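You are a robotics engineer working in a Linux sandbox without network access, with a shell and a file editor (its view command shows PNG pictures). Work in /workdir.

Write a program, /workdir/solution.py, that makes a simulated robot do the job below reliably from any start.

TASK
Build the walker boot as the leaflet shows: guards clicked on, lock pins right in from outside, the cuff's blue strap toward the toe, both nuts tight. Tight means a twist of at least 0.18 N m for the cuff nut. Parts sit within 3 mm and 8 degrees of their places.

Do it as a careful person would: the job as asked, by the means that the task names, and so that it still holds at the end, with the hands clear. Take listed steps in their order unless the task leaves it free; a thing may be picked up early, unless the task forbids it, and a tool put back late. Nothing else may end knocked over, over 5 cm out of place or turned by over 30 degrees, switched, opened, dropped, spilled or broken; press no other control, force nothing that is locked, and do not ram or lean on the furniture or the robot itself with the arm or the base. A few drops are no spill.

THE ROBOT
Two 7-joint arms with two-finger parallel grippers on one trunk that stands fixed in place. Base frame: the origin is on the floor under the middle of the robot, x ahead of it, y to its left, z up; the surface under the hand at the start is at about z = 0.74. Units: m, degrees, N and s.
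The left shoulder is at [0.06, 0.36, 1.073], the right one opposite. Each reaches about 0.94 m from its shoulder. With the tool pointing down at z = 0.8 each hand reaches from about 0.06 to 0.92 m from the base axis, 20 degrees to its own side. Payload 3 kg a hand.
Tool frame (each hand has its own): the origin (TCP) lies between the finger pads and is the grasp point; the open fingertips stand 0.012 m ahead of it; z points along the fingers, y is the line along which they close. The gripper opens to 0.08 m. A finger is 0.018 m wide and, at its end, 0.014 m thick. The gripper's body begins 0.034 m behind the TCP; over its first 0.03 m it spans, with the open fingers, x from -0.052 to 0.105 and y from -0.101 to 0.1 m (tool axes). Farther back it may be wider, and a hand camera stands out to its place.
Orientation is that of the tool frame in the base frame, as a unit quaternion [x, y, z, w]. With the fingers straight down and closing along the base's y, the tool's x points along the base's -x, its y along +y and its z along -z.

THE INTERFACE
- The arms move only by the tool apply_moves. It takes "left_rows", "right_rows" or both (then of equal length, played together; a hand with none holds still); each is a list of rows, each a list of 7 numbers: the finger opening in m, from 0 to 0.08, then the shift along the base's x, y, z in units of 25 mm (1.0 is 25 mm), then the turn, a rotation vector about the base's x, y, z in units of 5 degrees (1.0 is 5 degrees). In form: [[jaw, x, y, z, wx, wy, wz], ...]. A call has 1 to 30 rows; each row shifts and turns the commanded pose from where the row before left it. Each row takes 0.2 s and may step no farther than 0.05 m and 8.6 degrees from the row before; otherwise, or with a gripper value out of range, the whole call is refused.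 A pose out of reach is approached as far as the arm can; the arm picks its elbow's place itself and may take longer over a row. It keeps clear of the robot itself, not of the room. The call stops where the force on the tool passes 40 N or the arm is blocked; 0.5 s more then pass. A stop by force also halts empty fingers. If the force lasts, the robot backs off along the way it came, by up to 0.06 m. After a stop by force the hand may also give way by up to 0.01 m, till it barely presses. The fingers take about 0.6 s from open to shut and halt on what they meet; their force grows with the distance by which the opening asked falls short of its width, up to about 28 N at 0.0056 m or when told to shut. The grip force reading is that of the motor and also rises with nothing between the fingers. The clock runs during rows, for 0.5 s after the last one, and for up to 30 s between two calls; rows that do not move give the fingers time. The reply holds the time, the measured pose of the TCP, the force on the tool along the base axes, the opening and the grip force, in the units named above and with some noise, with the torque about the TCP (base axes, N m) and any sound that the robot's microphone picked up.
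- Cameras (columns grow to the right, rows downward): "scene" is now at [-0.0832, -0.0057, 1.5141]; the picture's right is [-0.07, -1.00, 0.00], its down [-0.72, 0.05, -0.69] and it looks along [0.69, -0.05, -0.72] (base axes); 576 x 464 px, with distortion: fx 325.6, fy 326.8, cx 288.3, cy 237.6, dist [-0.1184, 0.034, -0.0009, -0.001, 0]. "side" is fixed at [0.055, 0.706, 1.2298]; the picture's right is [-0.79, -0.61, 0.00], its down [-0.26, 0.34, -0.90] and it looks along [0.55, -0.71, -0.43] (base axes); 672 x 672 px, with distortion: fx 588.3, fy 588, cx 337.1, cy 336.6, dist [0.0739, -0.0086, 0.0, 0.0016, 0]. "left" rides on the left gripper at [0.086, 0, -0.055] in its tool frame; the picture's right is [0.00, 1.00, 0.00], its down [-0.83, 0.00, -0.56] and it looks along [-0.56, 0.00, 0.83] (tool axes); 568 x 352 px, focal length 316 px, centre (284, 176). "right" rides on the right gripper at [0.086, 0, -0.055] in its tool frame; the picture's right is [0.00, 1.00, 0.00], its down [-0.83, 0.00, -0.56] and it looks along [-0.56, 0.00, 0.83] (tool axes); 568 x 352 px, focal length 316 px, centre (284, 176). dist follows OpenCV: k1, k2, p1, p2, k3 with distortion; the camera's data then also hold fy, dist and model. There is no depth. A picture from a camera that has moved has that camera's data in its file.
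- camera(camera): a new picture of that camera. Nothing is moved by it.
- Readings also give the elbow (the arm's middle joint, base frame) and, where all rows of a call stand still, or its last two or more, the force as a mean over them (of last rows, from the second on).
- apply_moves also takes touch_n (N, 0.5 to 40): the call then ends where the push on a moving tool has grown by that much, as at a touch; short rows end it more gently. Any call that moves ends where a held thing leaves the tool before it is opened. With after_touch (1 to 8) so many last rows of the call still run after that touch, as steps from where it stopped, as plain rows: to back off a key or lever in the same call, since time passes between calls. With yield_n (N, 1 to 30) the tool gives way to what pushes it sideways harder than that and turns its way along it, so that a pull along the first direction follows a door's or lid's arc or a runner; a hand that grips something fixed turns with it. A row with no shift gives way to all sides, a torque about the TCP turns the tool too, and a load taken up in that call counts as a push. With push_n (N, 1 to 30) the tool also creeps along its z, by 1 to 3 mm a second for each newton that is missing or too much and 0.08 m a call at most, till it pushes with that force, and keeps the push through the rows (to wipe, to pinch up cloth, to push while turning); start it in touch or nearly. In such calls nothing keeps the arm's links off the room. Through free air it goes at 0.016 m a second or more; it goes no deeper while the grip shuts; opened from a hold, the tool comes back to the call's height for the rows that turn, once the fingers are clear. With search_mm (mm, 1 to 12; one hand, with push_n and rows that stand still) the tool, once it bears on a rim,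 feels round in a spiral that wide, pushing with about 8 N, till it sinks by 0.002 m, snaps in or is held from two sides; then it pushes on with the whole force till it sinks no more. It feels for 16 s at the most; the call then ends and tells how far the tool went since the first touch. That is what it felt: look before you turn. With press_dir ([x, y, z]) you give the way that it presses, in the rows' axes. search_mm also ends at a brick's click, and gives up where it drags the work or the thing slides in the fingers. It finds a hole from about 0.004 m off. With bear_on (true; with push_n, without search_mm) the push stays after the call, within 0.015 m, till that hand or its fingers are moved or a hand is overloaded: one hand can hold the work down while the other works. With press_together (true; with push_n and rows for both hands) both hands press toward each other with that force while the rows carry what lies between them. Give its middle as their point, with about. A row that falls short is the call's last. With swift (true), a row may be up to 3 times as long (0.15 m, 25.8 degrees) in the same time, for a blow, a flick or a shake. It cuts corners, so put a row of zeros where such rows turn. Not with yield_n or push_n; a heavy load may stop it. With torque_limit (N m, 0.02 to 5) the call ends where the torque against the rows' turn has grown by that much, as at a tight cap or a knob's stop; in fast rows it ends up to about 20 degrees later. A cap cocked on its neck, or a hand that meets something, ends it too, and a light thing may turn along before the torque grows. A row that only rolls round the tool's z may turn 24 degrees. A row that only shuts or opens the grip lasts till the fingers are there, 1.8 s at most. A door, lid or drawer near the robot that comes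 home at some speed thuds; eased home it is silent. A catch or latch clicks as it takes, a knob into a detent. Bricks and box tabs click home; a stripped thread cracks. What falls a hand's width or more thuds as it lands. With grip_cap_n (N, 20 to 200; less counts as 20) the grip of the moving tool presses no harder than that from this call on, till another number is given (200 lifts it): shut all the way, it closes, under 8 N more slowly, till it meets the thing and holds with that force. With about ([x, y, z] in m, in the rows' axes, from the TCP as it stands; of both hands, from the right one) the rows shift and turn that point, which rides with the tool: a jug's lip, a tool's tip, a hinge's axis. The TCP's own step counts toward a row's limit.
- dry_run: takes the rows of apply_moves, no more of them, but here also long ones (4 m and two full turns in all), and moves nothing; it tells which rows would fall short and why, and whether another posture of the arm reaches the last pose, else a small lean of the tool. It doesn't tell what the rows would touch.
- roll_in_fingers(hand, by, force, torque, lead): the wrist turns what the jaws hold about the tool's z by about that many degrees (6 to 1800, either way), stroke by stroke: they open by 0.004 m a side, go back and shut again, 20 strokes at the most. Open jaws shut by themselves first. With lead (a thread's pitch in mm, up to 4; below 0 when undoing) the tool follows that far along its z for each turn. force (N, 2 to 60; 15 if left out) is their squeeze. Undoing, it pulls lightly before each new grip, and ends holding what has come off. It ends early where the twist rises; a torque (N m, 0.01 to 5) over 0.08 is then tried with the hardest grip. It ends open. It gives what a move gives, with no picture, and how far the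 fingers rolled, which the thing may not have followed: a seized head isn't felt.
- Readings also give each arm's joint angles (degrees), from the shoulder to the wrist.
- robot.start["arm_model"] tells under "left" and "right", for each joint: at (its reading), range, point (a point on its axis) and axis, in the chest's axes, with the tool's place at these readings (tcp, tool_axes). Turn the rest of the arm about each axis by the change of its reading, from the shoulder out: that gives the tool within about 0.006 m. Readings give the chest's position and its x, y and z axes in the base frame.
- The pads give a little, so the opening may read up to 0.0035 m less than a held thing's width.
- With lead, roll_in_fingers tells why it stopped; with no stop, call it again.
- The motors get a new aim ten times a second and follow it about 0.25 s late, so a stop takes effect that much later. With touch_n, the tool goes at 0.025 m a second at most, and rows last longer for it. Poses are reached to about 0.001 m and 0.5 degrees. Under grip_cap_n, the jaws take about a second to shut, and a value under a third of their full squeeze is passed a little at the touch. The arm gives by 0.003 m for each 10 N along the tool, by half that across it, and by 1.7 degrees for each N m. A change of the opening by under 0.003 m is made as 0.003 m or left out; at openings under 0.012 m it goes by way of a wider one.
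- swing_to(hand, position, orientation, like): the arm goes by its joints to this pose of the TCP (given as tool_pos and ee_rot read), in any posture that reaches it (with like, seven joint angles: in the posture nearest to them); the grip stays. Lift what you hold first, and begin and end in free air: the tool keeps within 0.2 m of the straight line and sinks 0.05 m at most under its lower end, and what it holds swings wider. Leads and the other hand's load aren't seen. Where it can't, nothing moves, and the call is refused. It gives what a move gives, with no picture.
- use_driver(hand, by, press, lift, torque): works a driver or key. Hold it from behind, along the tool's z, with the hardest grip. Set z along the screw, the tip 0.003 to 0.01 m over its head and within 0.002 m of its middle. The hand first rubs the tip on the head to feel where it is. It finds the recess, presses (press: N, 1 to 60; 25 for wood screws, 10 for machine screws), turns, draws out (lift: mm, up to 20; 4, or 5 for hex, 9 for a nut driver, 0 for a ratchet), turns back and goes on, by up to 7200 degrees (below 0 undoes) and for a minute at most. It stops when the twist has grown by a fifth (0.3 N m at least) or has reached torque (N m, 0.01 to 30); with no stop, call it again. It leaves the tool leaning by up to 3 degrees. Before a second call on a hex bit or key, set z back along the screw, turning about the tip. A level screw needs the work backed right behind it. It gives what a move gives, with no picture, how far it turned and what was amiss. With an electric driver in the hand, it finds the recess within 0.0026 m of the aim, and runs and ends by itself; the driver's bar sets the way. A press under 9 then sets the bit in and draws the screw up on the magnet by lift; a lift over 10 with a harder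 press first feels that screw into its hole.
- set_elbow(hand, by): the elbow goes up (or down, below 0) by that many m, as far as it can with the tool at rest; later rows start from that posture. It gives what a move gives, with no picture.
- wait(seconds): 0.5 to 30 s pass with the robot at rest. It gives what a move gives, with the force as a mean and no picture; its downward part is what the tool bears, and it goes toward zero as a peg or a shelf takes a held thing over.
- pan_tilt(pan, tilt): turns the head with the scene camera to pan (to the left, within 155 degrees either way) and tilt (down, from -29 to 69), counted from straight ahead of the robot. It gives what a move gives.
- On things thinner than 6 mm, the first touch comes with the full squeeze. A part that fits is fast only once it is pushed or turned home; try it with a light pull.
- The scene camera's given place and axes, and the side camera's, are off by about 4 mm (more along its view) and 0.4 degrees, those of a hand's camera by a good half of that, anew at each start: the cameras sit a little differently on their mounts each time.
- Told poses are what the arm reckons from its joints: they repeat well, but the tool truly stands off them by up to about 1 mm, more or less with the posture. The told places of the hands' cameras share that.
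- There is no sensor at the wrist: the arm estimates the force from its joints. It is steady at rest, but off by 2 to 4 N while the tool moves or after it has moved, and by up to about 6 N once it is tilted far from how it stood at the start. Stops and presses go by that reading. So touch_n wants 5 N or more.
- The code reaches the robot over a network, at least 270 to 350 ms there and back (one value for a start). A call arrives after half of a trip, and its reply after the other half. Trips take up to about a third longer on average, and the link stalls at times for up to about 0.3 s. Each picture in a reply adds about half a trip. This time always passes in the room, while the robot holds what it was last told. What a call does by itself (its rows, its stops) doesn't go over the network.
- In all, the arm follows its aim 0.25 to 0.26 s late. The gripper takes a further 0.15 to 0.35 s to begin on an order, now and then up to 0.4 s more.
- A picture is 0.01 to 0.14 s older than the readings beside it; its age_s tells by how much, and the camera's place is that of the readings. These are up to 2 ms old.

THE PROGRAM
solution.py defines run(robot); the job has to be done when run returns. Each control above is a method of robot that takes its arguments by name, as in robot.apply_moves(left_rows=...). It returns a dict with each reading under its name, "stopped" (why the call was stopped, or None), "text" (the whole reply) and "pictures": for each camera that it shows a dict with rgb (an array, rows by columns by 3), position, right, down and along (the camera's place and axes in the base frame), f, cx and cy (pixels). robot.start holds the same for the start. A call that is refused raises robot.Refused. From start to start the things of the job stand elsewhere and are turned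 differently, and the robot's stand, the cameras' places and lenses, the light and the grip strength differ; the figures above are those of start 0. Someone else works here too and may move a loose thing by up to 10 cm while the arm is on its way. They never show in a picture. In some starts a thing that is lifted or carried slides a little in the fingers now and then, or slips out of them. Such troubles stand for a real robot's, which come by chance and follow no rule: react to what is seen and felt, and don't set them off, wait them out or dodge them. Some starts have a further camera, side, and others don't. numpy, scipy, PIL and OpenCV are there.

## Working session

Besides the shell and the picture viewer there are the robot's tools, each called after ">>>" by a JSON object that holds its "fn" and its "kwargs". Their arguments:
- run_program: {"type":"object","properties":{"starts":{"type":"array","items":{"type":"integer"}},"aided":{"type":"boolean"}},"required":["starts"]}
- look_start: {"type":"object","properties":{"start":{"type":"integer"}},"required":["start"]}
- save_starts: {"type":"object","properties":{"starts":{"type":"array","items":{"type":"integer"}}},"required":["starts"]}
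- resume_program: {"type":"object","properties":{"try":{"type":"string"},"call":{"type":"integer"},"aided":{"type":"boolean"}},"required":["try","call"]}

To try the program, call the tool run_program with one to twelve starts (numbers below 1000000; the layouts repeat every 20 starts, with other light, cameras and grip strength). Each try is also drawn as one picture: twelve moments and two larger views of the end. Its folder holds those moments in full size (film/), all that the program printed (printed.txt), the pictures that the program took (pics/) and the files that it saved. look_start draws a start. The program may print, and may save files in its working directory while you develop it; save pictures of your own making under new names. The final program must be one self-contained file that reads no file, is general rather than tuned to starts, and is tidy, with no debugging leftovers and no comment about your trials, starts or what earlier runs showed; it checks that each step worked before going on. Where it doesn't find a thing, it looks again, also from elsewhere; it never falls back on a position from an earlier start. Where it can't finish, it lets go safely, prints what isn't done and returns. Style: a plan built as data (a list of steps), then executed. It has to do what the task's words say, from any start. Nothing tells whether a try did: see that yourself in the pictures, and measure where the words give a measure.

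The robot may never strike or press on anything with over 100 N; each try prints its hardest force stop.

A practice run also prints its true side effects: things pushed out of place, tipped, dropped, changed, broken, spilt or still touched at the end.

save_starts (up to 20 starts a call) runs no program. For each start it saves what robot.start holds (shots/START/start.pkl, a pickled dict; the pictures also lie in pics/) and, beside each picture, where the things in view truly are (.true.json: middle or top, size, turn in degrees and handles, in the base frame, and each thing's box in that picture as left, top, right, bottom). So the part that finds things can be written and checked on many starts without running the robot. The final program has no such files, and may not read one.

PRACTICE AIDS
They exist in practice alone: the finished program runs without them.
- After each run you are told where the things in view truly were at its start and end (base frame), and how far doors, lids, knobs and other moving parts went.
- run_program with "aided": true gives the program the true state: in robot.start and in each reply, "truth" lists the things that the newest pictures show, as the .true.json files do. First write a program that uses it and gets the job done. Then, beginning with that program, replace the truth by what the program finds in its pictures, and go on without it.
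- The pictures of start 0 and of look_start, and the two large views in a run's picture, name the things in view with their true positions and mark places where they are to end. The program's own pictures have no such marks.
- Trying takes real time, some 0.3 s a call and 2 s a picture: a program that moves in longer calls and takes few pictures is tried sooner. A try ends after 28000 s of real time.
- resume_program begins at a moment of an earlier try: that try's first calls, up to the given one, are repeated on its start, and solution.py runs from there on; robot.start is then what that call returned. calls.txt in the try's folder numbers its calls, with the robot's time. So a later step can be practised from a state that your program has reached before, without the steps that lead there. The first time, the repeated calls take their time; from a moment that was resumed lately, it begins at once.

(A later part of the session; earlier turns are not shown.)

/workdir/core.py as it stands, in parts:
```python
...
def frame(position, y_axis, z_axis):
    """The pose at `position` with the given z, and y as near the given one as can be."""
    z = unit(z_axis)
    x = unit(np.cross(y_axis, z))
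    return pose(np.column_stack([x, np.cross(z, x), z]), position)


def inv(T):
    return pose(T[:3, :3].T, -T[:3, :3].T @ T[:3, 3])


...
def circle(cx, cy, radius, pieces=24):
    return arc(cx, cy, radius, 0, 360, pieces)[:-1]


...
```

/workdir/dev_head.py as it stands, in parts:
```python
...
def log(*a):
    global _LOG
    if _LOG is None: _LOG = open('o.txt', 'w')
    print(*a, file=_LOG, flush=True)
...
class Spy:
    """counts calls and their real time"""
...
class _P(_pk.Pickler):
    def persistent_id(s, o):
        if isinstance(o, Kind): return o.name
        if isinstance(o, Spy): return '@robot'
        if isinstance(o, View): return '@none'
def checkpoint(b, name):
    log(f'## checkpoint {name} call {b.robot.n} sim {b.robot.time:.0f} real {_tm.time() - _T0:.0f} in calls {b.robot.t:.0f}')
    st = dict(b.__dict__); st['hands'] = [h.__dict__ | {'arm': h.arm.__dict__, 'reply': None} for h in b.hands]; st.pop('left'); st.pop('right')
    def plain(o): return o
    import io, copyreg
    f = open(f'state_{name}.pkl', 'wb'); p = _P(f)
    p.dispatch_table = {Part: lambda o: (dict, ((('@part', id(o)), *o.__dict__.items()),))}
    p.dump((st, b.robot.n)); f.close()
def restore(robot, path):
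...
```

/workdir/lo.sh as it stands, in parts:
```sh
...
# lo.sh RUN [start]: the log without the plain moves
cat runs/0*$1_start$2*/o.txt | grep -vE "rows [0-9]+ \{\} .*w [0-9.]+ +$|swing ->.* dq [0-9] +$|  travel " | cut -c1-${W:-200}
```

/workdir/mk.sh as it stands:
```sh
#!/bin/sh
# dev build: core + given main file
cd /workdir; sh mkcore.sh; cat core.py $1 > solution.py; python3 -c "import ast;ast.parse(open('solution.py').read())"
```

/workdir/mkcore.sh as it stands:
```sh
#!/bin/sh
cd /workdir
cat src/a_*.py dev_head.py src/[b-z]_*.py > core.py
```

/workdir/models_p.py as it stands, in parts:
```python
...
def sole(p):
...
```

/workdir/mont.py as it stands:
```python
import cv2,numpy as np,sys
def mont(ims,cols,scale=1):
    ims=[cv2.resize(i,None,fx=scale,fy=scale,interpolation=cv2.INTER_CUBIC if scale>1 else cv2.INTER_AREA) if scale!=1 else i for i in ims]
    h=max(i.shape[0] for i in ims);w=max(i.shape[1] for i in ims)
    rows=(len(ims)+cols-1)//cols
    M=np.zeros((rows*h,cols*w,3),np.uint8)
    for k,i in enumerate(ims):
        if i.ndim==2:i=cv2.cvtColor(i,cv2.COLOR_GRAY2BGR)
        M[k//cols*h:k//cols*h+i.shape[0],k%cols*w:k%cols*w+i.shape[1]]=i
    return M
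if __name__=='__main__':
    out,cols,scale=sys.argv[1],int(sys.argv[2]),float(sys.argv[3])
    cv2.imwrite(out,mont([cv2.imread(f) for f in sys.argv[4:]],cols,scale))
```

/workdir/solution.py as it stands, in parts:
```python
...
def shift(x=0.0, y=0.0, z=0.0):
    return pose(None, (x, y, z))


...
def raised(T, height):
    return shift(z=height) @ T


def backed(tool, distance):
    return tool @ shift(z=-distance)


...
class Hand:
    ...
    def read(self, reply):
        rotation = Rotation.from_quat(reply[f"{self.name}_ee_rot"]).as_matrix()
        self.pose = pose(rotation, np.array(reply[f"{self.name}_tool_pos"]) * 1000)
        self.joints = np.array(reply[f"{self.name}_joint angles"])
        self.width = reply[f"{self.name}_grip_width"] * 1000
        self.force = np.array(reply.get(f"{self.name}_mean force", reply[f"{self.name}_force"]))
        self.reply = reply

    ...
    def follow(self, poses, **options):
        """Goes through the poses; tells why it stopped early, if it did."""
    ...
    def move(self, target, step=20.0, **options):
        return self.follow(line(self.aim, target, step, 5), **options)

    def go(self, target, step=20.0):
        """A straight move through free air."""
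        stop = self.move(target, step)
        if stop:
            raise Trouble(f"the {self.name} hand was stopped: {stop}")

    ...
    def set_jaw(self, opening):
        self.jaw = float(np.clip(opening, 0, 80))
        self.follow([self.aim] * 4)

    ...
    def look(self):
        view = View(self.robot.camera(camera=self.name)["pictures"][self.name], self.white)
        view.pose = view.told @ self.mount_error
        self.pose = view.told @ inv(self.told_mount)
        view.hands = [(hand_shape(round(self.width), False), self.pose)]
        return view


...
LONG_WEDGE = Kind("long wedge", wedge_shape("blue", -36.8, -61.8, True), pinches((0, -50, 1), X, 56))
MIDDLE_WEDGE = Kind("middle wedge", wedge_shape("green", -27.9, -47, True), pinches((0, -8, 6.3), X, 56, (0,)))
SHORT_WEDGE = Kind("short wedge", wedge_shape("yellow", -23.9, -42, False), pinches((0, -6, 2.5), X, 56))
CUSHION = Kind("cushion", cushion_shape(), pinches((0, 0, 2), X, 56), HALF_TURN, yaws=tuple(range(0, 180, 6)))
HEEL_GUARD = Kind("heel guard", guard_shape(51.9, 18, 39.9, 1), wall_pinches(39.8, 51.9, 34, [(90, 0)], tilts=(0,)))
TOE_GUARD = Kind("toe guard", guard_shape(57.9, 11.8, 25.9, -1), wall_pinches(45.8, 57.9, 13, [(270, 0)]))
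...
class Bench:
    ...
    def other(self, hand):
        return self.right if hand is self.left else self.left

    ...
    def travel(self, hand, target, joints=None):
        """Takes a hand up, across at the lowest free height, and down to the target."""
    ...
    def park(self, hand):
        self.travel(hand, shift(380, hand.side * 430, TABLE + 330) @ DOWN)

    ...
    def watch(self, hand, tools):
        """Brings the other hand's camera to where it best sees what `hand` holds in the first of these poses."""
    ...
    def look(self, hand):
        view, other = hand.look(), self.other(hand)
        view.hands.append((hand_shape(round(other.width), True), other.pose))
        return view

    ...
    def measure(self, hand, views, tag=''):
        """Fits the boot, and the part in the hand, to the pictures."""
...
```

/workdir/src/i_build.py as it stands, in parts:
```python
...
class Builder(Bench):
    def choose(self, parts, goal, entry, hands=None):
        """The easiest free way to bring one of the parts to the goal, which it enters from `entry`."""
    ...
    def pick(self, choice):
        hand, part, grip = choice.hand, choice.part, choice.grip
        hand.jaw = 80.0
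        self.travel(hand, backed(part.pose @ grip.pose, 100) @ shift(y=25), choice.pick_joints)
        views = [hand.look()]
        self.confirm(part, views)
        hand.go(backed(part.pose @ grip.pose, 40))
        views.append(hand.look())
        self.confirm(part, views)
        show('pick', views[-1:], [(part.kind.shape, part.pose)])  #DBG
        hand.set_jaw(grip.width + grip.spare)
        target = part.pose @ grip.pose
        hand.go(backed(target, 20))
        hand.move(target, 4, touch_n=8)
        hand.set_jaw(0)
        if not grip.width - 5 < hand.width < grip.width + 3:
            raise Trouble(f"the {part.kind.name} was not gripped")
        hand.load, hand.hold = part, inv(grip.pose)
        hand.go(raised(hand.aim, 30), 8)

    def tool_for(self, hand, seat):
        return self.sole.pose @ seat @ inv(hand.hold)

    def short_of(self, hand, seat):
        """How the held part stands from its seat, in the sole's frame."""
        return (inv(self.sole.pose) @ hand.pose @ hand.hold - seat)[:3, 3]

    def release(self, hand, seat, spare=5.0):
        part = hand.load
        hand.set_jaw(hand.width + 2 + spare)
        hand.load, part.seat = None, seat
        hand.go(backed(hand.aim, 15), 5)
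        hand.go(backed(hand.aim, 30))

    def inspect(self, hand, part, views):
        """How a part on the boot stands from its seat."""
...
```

View /workdir/v/a.png

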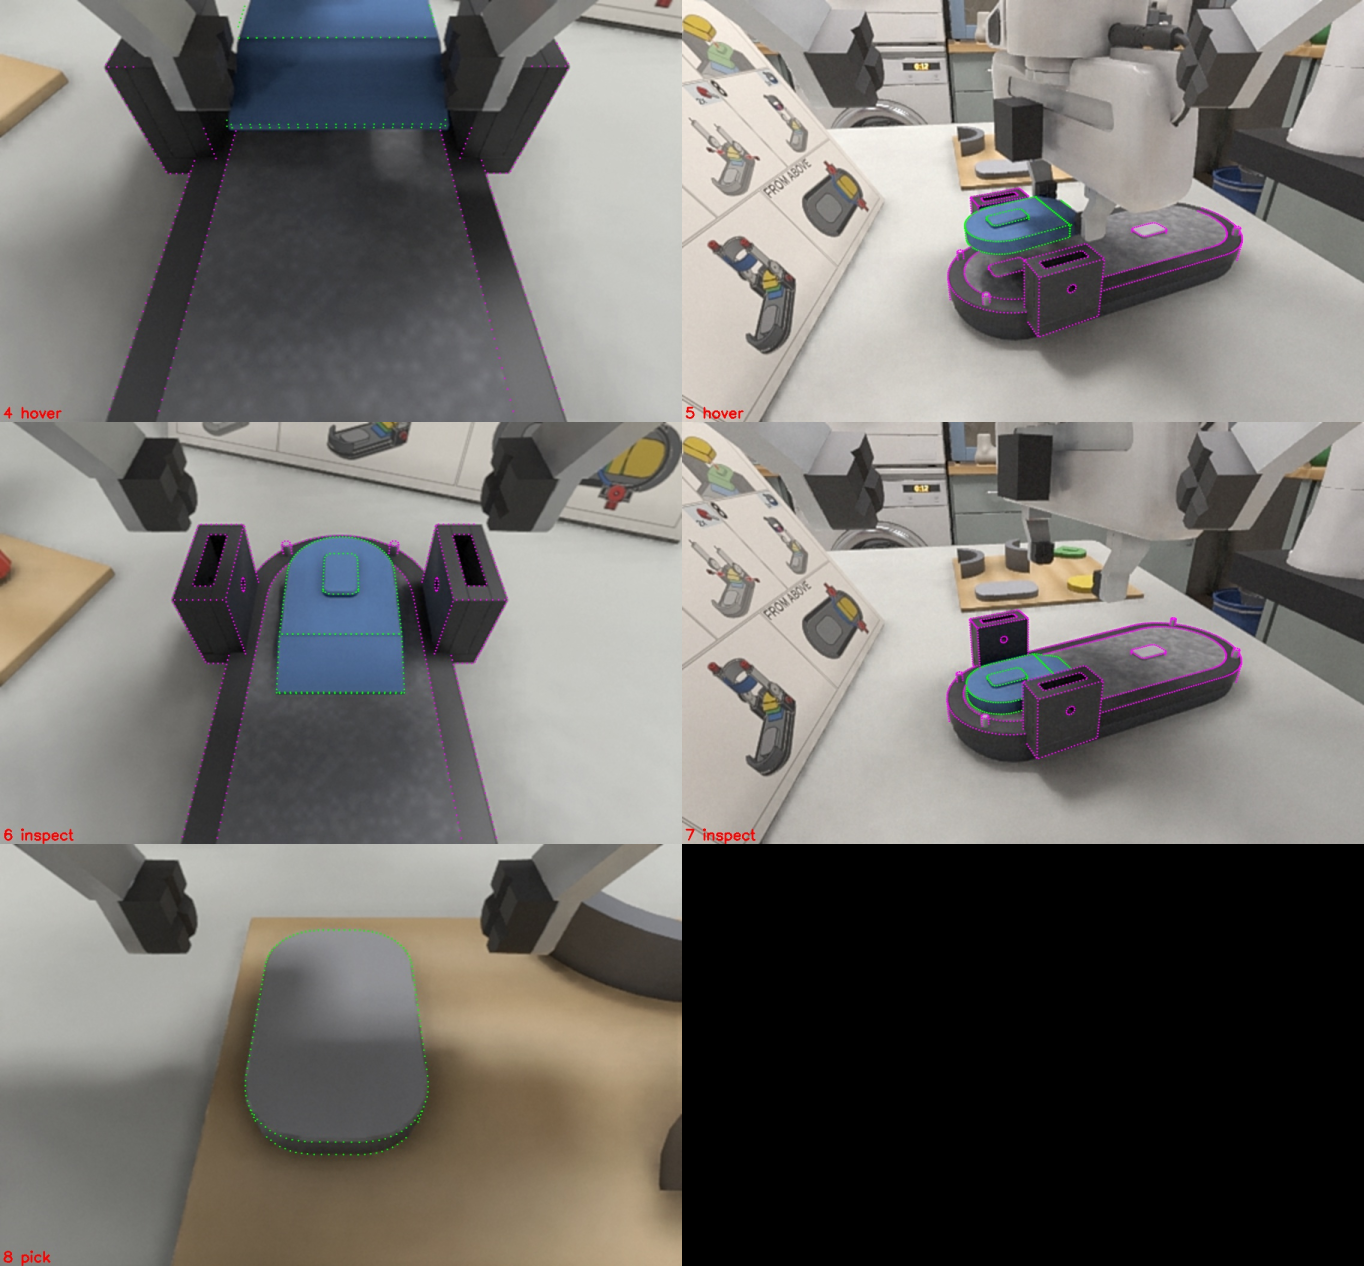

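```bash
cd /workdir
python3 - <<'E'
p='/workdir/src/i_build.py'
s=open(p).read()
s=s.replace('''        hand.set_jaw(0)
        if not grip.width - 5 <''','''        hand.set_jaw(grip.width - 5 if part.kind is CUSHION else 0)
        if not grip.width - 6 <''')
open(p,'w').write(s)
E
sed -i 's/| cut -c1/| sed "s\/stopped in row \\([0-9]*\\).*as was asked.*\/TOUCH \\1\/" | grep -v "\\[dbg" | cut -c1/' lo.sh
cat > m3.py <<'E'
def run(robot):
    robot = Spy(robot)
    b = restore(robot, '/workdir/runs/012_start0/state_0.pkl')
    for k, (kind, seat, press) in enumerate(((LONG_WEDGE, shift(0, 94, 28), 0), (CUSHION, shift(0, -49, 28), 0), (MIDDLE_WEDGE, shift(0, 94, 39), 0), (SHORT_WEDGE, shift(0, 94, 50), 0),
                       (HEEL_GUARD, shift(0, 90, 28), 25), (TOE_GUARD, shift(0, -82, 28), 25))):
        checkpoint(b, k)
        log('==', kind.name)
        c = b.choose([p for p in b.parts if p.kind is kind], b.sole.pose @ seat, 30 * Z)
        hand = c.hand; seat = seat @ c.twin; other = b.other(hand)
        b.pick(c)
        b.travel(hand, raised(b.tool_for(hand, seat), 35), c.place_joints)
        w = b.watch(hand, [hand.aim, b.tool_for(hand, seat)])
        b.measure(hand, [b.look(hand)] + [b.look(other)] * w, 'hover')
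        o = (1, 0.7)
        hand.go(raised(b.tool_for(hand, seat @ shift(*o)), 10), 10)
        hand.move(raised(b.tool_for(hand, seat @ shift(*o)), -3), 1.5, touch_n=6)
        log('  short', o, b.short_of(hand, seat))
        hand.follow([hand.aim] * 3, push_n=press or 8, search_mm=3, press_dir=[0, 0, -1])
        log('  short', b.short_of(hand, seat), hand.reply['text'][:400].split('time_s')[0])
        b.release(hand, seat, 2)
        hand.jaw = 80; hand.go(backed(hand.aim, 40))
        b.inspect(hand, c.part, [b.look(hand)] + [b.look(other)] * w)
    b.park(hand); b.park(other)
    checkpoint(b, 6)
E
sh mk.sh m3.py; cat lo.sh
```

```text
#!/bin/sh
# lo.sh RUN [start]: the log without the plain moves
cat runs/0*$1_start$2*/o.txt | grep -vE "rows [0-9]+ \{\} .*w [0-9.]+ +$|swing ->.* dq [0-9] +$|  travel " | sed "s/stopped in row \([0-9]*\).*as was asked.*/TOUCH \1/" | grep -v "\[dbg" | cut -c1-${W:-200}
```

>>> {"fn": "resume_program", "kwargs": {"try": "012_start0", "call": 61}}

```text
start 0: the program crashed; ended at 181 s after 37 calls; force stops 1, the hardest at 40 N; side effects: none; picture: runs/013_start0/film.png
truly, at the start (base frame, m): boot sole middle [0.627, -0.055, 0.773], turned -75.0 degrees; long heel wedge middle [0.518, -0.408, 0.755], turned -106.0 degrees; middle heel wedge middle [0.529, -0.51, 0.755], turned 53.0 degrees; short heel wedge middle [0.548, -0.313, 0.753], turned -88.0 degrees; forefoot cushion middle [0.68, -0.307, 0.753], turned -88.0 degrees; calf cuff middle [0.675, 0.314, 0.77], turned -96.0 degrees; boot upright middle [0.498, 0.316, 0.764], turned -33.0 degrees; lock pin middle [0.484, 0.176, 0.757], turned -96.0 degrees; boot upright middle [0.566, 0.309, 0.764], turned -33.0 degrees; lock pin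 middle [0.552, 0.17, 0.757], turned -96.0 degrees; toe guard middle [0.722, -0.446, 0.761], turned -88.0 degrees; heel guard middle [0.645, -0.448, 0.768], turned -88.0 degrees; cuff nut middle [0.636, 0.191, 0.757], turned 174.0 degrees; cuff nut middle [0.69, 0.185, 0.757], turned 174.0 degrees; boot left board middle [0.598, 0.27, 0.75], turned -96.0 degrees; boot right board middle [0.618, -0.401, 0.744], turned -88.0 degrees
truly, at the end (base frame, m): boot sole middle [0.627, -0.055, 0.773], turned -75.0 degrees; long heel wedge middle [0.703, -0.034, 0.775], turned -74.0 degrees; middle heel wedge middle [0.529, -0.51, 0.755], turned 53.0 degrees; short heel wedge middle [0.548, -0.313, 0.753], turned -88.0 degrees; forefoot cushion middle [0.613, -0.149, 0.749], turned -74.0 degrees; calf cuff middle [0.675, 0.314, 0.77], turned -96.0 degrees; boot upright middle [0.498, 0.316, 0.764], turned -33.0 degrees; lock pin middle [0.484, 0.176, 0.757], turned -96.0 degrees; boot upright middle [0.566, 0.309, 0.764], turned -33.0 degrees; lock pin middle [0.552, 0.17, 0.757], turned -96.0 degrees; toe guard middle [0.722, -0.446, 0.761], turned -88.0 degrees; heel guard middle [0.645, -0.448, 0.768], turned -88.0 degrees; cuff nut middle [0.636, 0.191, 0.757], turned 174.0 degrees; cuff nut middle [0.69, 0.185, 0.757], turned 174.0 degrees; boot right board middle [0.618, -0.401, 0.744], turned -88.0 degrees; boot left board middle [0.598, 0.27, 0.75], turned -96.0 degrees
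Traceback (most recent call last):
  File "solution.py", line 1283, in run
    b.travel(hand, raised(b.tool_for(hand, seat), 35), c.place_joints)
    ~~~~~~~~^^^^^^^^^^^^^^^^^^^^^^^^^^^^^^^^^^^^^^^^^^^^^^^^^^^^^^^^^^
  File "solution.py", line 1026, in travel
    raise Trouble(f"the {hand.name} hand was stopped: {stop}")
<run_path>.Trouble: the right hand was stopped: stopped in row 9 (right hand): the held thing left the tool; the commanded pose is now the measured one
```

```bash
cd /workdir && W=420 sh lo.sh 13 | grep -v confirm; tail -8 runs/013_start0/o.txt | cut -c1-220; cat runs/013_start0/calls.txt | tail -3
```

```text
## checkpoint 0 call 61 sim 0 real 83 in calls 0
== long wedge
  choose long wedge: right grip 0 twin [0. 0. 0.] cost 1.58 of 8 q [ -4.  22.  -0. 148.   6.  10.   6.] [27. 47.  1. 93. -1. 40. 13.]
   right rows 5 {'touch_n': 8} -> [ 484.5 -399.2  760.8] off [-0.3 -0.4 -0.2] F [ 1.1 -0.8 -1.3] w 68.0  
  measure boot [[(227, 211), (686, 551)]] [-0.18 -0.    0.02 -0.   -0.01 -0.  ] held [(108, 62), (240, 181)] [ 0.11 -0.01 -1.19  0.13  2.25 -0.01] cam [array([-0.72,  0.19,  0.14,  0.03, -0.12, -0.04])]
   right rows 9 {'touch_n': 6} -> [670.2 -43.8 789.2] off [ 0.1  0.5 12. ] F [-0.5 -0.6 -4.2] w 55.1 TOUCH 3
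  short (1, 0.7) [0.4  0.99 9.13]
   right rows 3 {'push_n': 8, 'search_mm': 3, 'press_dir': [0, 0, -1]} -> [668.6 -43.6 780.7] off [-1.6  0.2 -8.5] F [-1.45 -2.79  4.29] w 55.3 stopped in row 3 (right hand): the force on the tool passed its limit at 40 N (the readings are from after the stop); the commanded pose is now the measured one 
  short [-0.43 -0.61  0.19] 
  inspect long wedge off [-0.18 -0.4   0.61 -0.35 -0.37  0.38] share 0.83 sole 0.86 [ 0.63 -0.08 -0.   -0.01 -0.    0.1 ]
## checkpoint 1 call 87 sim 161 real 129 in calls 46
== cushion
  choose cushion: right grip 1 twin [  0.   0. 180.] cost 0.76 of 20 q [  5.  41.   0. 108.  -2.  31.   4.] [ 28.  35.   2. 116.  -2.  29.  16.]
   right rows 5 {'touch_n': 8} -> [ 680.1 -307.   762.7] off [-0.3 -0.2  0.4] F [ 2.  -2.1 -0.9] w 68.0  
   right rows 4 {} -> [ 680.  -307.   762.7] off [-0.4 -0.2  0.4] F [ 1.97 -2.15 -0.77] w 51.0 stopped in row 4 (right hand): the held thing left the tool; the commanded pose is now the measured one stopped in row 4 (right hand): the held thing left the tool; the commanded pose is now the measured one
   right rows 12 {} -> [ 609.2 -138.1  809.8] off [ 29.4 -70.4  -7.5] F [ 1.5 -1.3 -3.1] w 50.4 stopped in row 9 (right hand): the held thing left the tool; the commanded pose is now the measured one stopped in row 9 (right hand): the held thing left the tool; the commanded pose is now the measured one
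   [dbg 5 pick]
   right rows 4 {} -> [ 679.8 -306.3  802.1] off [-0.1  0.3  0.2] F [ 1.55 -1.59 -1.73] w 68.0  
   right rows 1 {} -> [ 680.5 -307.   782.6] off [ 0.3 -0.2  0.3] F [ 1.7 -0.7 -0.7] w 68.0  
   right rows 5 {'touch_n': 8} -> [ 680.1 -307.   762.7] off [-0.3 -0.2  0.4] F [ 2.  -2.1 -0.9] w 68.0  
   right rows 4 {} -> [ 680.  -307.   762.7] off [-0.4 -0.2  0.4] F [ 1.97 -2.15 -0.77] w 51.0 stopped in row 4 (right hand): the held thing left the tool; the commanded pose is now the measured one stopped in row 4 (rig
   right rows 4 {} -> [ 679.9 -307.4  792.7] off [-0.1 -0.4 -0. ] F [ 1.5 -1.5 -1.2] w 52.4  
  travel right h 40 rows 12 to [580. -68. 817.]
   right rows 12 {} -> [ 609.2 -138.1  809.8] off [ 29.4 -70.4  -7.5] F [ 1.5 -1.3 -3.1] w 50.4 stopped in row 9 (right hand): the held thing left the tool; the commanded pose is now the measured one stopped in row 9 (ri
96 176.9 s apply_moves
97 178.5 s apply_moves
98 181.1 s apply_moves
```

View /workdir/runs/013_start0/film.png

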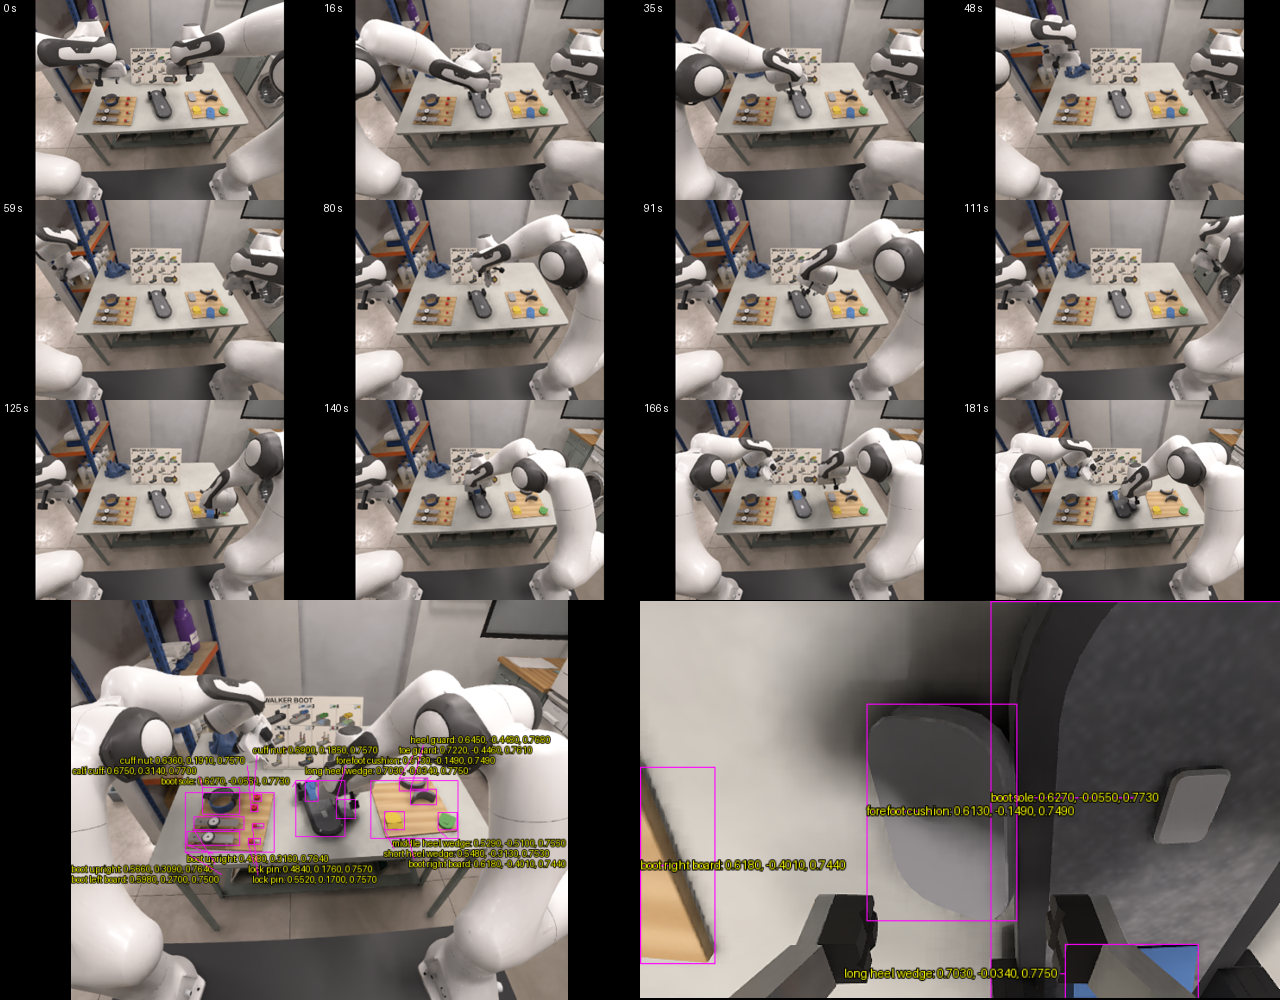

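```bash
cd /workdir
python3 - <<'E'
p='/workdir/src/i_build.py'
s=open(p).read()
s=s.replace('''        hand.set_jaw(grip.width - 5 if part.kind is CUSHION else 0)
        if not grip.width - 6 <''','''        hand.set_jaw(0)
        if not grip.width - (12 if part.kind is CUSHION else 5) <''')
s=s.replace("hand.move(target, 4, touch_n=8)","hand.move(target, 4, touch_n=12)")
s=s.replace('''    def release(self''','''    def feel_in(self, hand, seat, way, rim, preload=3.0):
        """Brings the held part to bear on the rim that lies `rim` short of its seat, and circles till it sinks in."""
        def short():
            log('   short', self.short_of(hand, seat))  #DBG
            return self.short_of(hand, seat) @ way
        across = frame((0, 0, 0), Y, way)[:3, :2]
        hand.go(self.tool_for(hand, shift(*way * (rim + 4)) @ seat), 8)
        inside = shift(*way * (rim - preload)) @ seat
        hand.move(self.tool_for(hand, inside), 1.2, touch_n=20)
        for radius in (0.6, 1.1, 1.6, 2.1, 2.6):
            if short() < rim - preload + 1.5:
                return True
            offsets = circle(0, 0, radius, int(6 + 6 * radius)) @ across.T
            hand.follow([self.tool_for(hand, shift(*offset) @ inside) for offset in (*offsets, offsets[0])])
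        return short() < rim - preload + 1.5

    def release(self''')
s=s.replace("hand.set_jaw(hand.width + 2 + spare)","hand.set_jaw(max(hand.width, hand.grip.width) + spare)")
s=s.replace("hand.load, hand.hold = part, inv(grip.pose)","hand.load, hand.hold, hand.grip = part, inv(grip.pose), grip")
open(p,'w').write(s)
E
sed -i 's/ | grep -v "\\\[dbg"/ | sed "s\/; the commanded pose.*\/\/" | grep -v "\\[dbg"/' lo.sh
cat > m3.py <<'E'
def run(robot):
    robot = Spy(robot)
    b = restore(robot, '/workdir/runs/012_start0/state_0.pkl')
    for k, (kind, seat, press) in enumerate(((LONG_WEDGE, shift(0, 94, 28), 0), (CUSHION, shift(0, -49, 28), 0), (MIDDLE_WEDGE, shift(0, 94, 39), 0), (SHORT_WEDGE, shift(0, 94, 50), 0),
                       (HEEL_GUARD, shift(0, 90, 28), 25), (TOE_GUARD, shift(0, -82, 28), 25))):
        checkpoint(b, k)
        log('==', kind.name)
        c = b.choose([p for p in b.parts if p.kind is kind], b.sole.pose @ seat, 30 * Z)
        hand = c.hand; seat = seat @ c.twin; other = b.other(hand)
        b.pick(c)
        b.travel(hand, raised(b.tool_for(hand, seat), 35), c.place_joints)
        w = b.watch(hand, [hand.aim, b.tool_for(hand, seat)])
        b.measure(hand, [b.look(hand)] + [b.look(other)] * w, 'hover')
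        log('  in', b.feel_in(hand, seat, Z, 8 if press else 3.5, 3.5))
        if press:
            for k in range(12):
                hand.move(raised(hand.aim, -1.5)); log('  short', b.short_of(hand, seat), hand.force)
                if abs(hand.force[2]) > 27: break
            hand.move(raised(hand.pose, 0.5))
        b.release(hand, seat, 3)
        hand.jaw = 80; hand.go(backed(hand.aim, 40))
        b.inspect(hand, c.part, [b.look(hand)] + [b.look(other)] * w)
    b.park(hand); b.park(other)
    checkpoint(b, 6)
E
sh mk.sh m3.py
```

```text
(no output)
```

>>> {"fn": "resume_program", "kwargs": {"try": "012_start0", "call": 61}}

```text
start 0: the program crashed; ended at 160 s after 25 calls; force stops 0; side effects: none; picture: runs/014_start0/film.png
truly, at the start (base frame, m): boot sole middle [0.627, -0.055, 0.773], turned -75.0 degrees; long heel wedge middle [0.518, -0.408, 0.755], turned -106.0 degrees; middle heel wedge middle [0.529, -0.51, 0.755], turned 53.0 degrees; short heel wedge middle [0.548, -0.313, 0.753], turned -88.0 degrees; forefoot cushion middle [0.68, -0.307, 0.753], turned -88.0 degrees; calf cuff middle [0.675, 0.314, 0.77], turned -96.0 degrees; boot upright middle [0.498, 0.316, 0.764], turned -33.0 degrees; lock pin middle [0.484, 0.176, 0.757], turned -96.0 degrees; boot upright middle [0.566, 0.309, 0.764], turned -33.0 degrees; lock pin middle [0.552, 0.17, 0.757], turned -96.0 degrees; toe guard middle [0.722, -0.446, 0.761], turned -88.0 degrees; heel guard middle [0.645, -0.448, 0.768], turned -88.0 degrees; cuff nut middle [0.636, 0.191, 0.757], turned 174.0 degrees; cuff nut middle [0.69, 0.185, 0.757], turned 174.0 degrees; boot left board middle [0.598, 0.27, 0.75], turned -96.0 degrees; boot right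 board middle [0.618, -0.401, 0.744], turned -88.0 degrees
truly, at the end (base frame, m): boot sole middle [0.628, -0.054, 0.773], turned -75.0 degrees; long heel wedge middle [0.703, -0.035, 0.775], turned -75.0 degrees; middle heel wedge middle [0.529, -0.51, 0.755], turned 53.0 degrees; short heel wedge middle [0.548, -0.313, 0.753], turned -88.0 degrees; forefoot cushion middle [0.68, -0.307, 0.753], turned -88.0 degrees; calf cuff middle [0.675, 0.314, 0.77], turned -96.0 degrees; boot upright middle [0.498, 0.316, 0.764], turned -33.0 degrees; lock pin middle [0.484, 0.176, 0.757], turned -96.0 degrees; boot upright middle [0.566, 0.309, 0.764], turned -33.0 degrees; lock pin middle [0.552, 0.17, 0.757], turned -96.0 degrees; toe guard middle [0.722, -0.446, 0.761], turned -88.0 degrees; heel guard middle [0.645, -0.448, 0.768], turned -88.0 degrees; cuff nut middle [0.636, 0.191, 0.757], turned 174.0 degrees; cuff nut middle [0.69, 0.185, 0.757], turned 174.0 degrees; boot left board middle [0.598, 0.27, 0.75], turned -96.0 degrees; boot leaflet middle [0.958, -0.042, 0.873], turned -95.0 degrees
Traceback (most recent call last):
  File "solution.py", line 1294, in run
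    checkpoint(b, k)
    ~~~~~~~~~~^^^^^^
  File "solution.py", line 162, in checkpoint
    p.dump((st, b.robot.n)); f.close()
    ~~~~~~^^^^^^^^^^^^^^^^^
_pickle.PicklingError: Can't pickle <class '<run_path>.Grip'>: import of module '<run_path>' failed
```

```bash
cd /workdir && sed -i "s/if isinstance(o, View): return '@none'/if isinstance(o, (View, Grip)): return '@none'/" dev_head.py && sh lo.sh 14 | tail -8 && sh mk.sh m3.py
```

```text
  confirm long wedge [0.86, 0.79] (532.8,-412.6,747.9) yaw -106.1 tilt 0.2 moved [0.1 0.2]
   right rows 5 {'touch_n': 12} -> [ 484.5 -398.5  760.8] off [-0.3  0.3 -0.2] F [ 0.1 -0.9 -1.3] w 68.0  
  measure boot [[(229, 211), (670, 546)]] [-0.4  -0.23  0.08 -0.   -0.01 -0.02] held [(106, 58), (240, 174)] [ 0.53 -0.02 -1.02  0.23 -0.57 -0.03] cam [array([-0.62,  0.24,  0.29,  0.02, -0.11, -0.06]
   right rows 7 {'touch_n': 20} -> [669.2 -43.8 780.9] off [-0.1 -0.2  0.5] F [-0.1 -1.2  1.7] w 55.1  
   short [ 0.12 -0.07  0.63]
  in True
  inspect long wedge off [ 0.3  -0.57  0.69 -0.21 -0.57  0.51] share 0.84 sole 0.87 [ 1.35  0.62 -0.02 -0.01 -0.    0.1 ]
## checkpoint 1 call 86 sim 159 real 44 in calls 43
```

>>> {"fn": "resume_program", "kwargs": {"try": "012_start0", "call": 61}}

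```text
start 0: the program crashed; ended at 225 s after 62 calls; force stops 0; side effects: none; picture: runs/015_start0/film.png
truly, at the start (base frame, m): boot sole middle [0.627, -0.055, 0.773], turned -75.0 degrees; long heel wedge middle [0.518, -0.408, 0.755], turned -106.0 degrees; middle heel wedge middle [0.529, -0.51, 0.755], turned 53.0 degrees; short heel wedge middle [0.548, -0.313, 0.753], turned -88.0 degrees; forefoot cushion middle [0.68, -0.307, 0.753], turned -88.0 degrees; calf cuff middle [0.675, 0.314, 0.77], turned -96.0 degrees; boot upright middle [0.498, 0.316, 0.764], turned -33.0 degrees; lock pin middle [0.484, 0.176, 0.757], turned -96.0 degrees; boot upright middle [0.566, 0.309, 0.764], turned -33.0 degrees; lock pin middle [0.552, 0.17, 0.757], turned -96.0 degrees; toe guard middle [0.722, -0.446, 0.761], turned -88.0 degrees; heel guard middle [0.645, -0.448, 0.768], turned -88.0 degrees; cuff nut middle [0.636, 0.191, 0.757], turned 174.0 degrees; cuff nut middle [0.69, 0.185, 0.757], turned 174.0 degrees; boot left board middle [0.598, 0.27, 0.75], turned -96.0 degrees; boot right board middle [0.618, -0.401, 0.744], turned -88.0 degrees
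truly, at the end (base frame, m): boot sole middle [0.629, -0.055, 0.773], turned -75.0 degrees; long heel wedge middle [0.704, -0.035, 0.775], turned -75.0 degrees; middle heel wedge middle [0.533, -0.501, 0.755], turned 49.0 degrees; short heel wedge middle [0.548, -0.313, 0.753], turned -88.0 degrees; forefoot cushion middle [0.581, -0.068, 0.773], turned -75.0 degrees; calf cuff middle [0.675, 0.314, 0.77], turned -96.0 degrees; boot upright middle [0.498, 0.316, 0.764], turned -33.0 degrees; lock pin middle [0.484, 0.176, 0.757], turned -96.0 degrees; boot upright middle [0.566, 0.309, 0.764], turned -33.0 degrees; lock pin middle [0.552, 0.17, 0.757], turned -96.0 degrees; toe guard middle [0.722, -0.446, 0.761], turned -88.0 degrees; heel guard middle [0.645, -0.448, 0.768], turned -88.0 degrees; cuff nut middle [0.636, 0.191, 0.757], turned 174.0 degrees; cuff nut middle [0.69, 0.185, 0.757], turned 174.0 degrees; boot right board middle [0.618, -0.401, 0.744], turned -88.0 degrees; boot left board middle [0.598, 0.27, 0.75], turned -96.0 degrees
Traceback (most recent call last):
  File "solution.py", line 1299, in run
    b.travel(hand, raised(b.tool_for(hand, seat), 35), c.place_joints)
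    ~~~~~~~~^^^^^^^^^^^^^^^^^^^^^^^^^^^^^^^^^^^^^^^^^^^^^^^^^^^^^^^^^^
  File "solution.py", line 1026, in travel
    raise Trouble(f"the {hand.name} hand was stopped: {stop}")
<run_path>.Trouble: the right hand was stopped: stopped in row 5 (right hand): the held thing left the tool; the commanded pose is now the measured one
```

```bash
cd /workdir && W=250 sh lo.sh 15 | sed -n '/== cushion/,$p'; tail -5 runs/015_start0/o.txt | cut -c1-120;  python3 mont.py v/a.png 2 0.6 $(ls runs/015_start0/dbg/*.jpg | tail -4)
```

```text
== cushion
  choose cushion: right grip 1 twin [  0.   0. 180.] cost 0.76 of 20 q [  5.  41.   0. 108.  -2.  31.   4.] [ 28.  35.   2. 115.  -2.  29.  16.]
  confirm cushion [0.91] (680.5,-307.0,748.5) yaw 91.9 tilt 0.5 moved [0.5 1.5]
  confirm cushion [0.88, 0.9] (680.5,-307.0,748.5) yaw 91.7 tilt 0.5 moved [0.  0.3]
   right rows 5 {'touch_n': 12} -> [ 679.6 -307.3  762.5] off [-0.8 -0.3  0. ] F [ 2.2 -0.7 -1. ] w 68.0  
   left swing -> [525.2 143.8 970.1] q [ 10.  -2.  12. 141.  51.  32. -95.] dq 10  
  measure boot [[(197, 170), (755, 645)]] [-0.47 -0.16 -0.05 -0.   -0.01 -0.1 ] held [(94, 19), (117, 52)] [-0.18 -0.01 -0.3  -0.04 -0.27  0.02] cam [array([-0.71, -0.53, -0.18,  0.11, -0.13, -0.06])]
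   right rows 7 {'touch_n': 20} -> [580.3 -67.3 782.6] off [-0.   0.4  0.6] F [ 1.8 -2.4  0.9] w 55.1  
   short [-0.38  0.14  0.58]
  in True
  inspect cushion off [-0.11 -0.27  0.62  0.01  0.34 -0.09] share 0.86 sole 0.87 [ 0.54 -0.06  0.02 -0.   -0.01  0.05]
## checkpoint 2 call 111 sim 200 real 90 in calls 88
== middle wedge
  choose middle wedge: right grip 0 twin [0. 0. 0.] cost 0.73 of 2 q [ -16.   27.   -1.  135.    3.   19. -163.] [26. 52.  1. 80. -1. 48. 12.]
  confirm middle wedge [0.81] (523.7,-504.6,746.6) yaw 54.0 tilt 2.5 moved [2.8 1.4]
  confirm middle wedge [0.84, 0.74] (523.9,-505.0,748.0) yaw 53.1 tilt 1.7 moved [1.4 2.6]
   right rows 5 {'touch_n': 12} -> [ 530.6 -509.1  766.4] off [-0.   0.3  0.1] F [ 1.4 -3.4 -2.2] w 68.0  
   right rows 30 {} -> [ 543.5 -474.4  854.9] off [-131.8 -346.    -0.1] F [-0.5 -0.2 -1.7] w 2.3 stopped in row 5 (right hand): the held thing left the tool
   right rows 5 {'touch_n': 12} -> [ 530.6 -509.1  766.4] off [-0.   0.3  0.1] F [ 1.4 -3.4 -2.2] w 68.0  
   right rows 4 {} -> [ 530.6 -509.2  766.1] off [-0.   0.2 -0.2] F [ 1.73 -3.14 -2.91] w 54.9  
   right rows 4 {} -> [ 530.4 -509.3  796.5] off [-0.2  0.1  0.2] F [ 0.  -1.7 -1.7] w 54.9  
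  travel right h 115 rows 37 to [712. -33. 833.]
   right rows 30 {} -> [ 543.5 -474.4  854.9] off [-131.8 -346.    -0.1] F [-0.5 -0.2 -1.7] w 2.3 stopped in row 5 (righ
```

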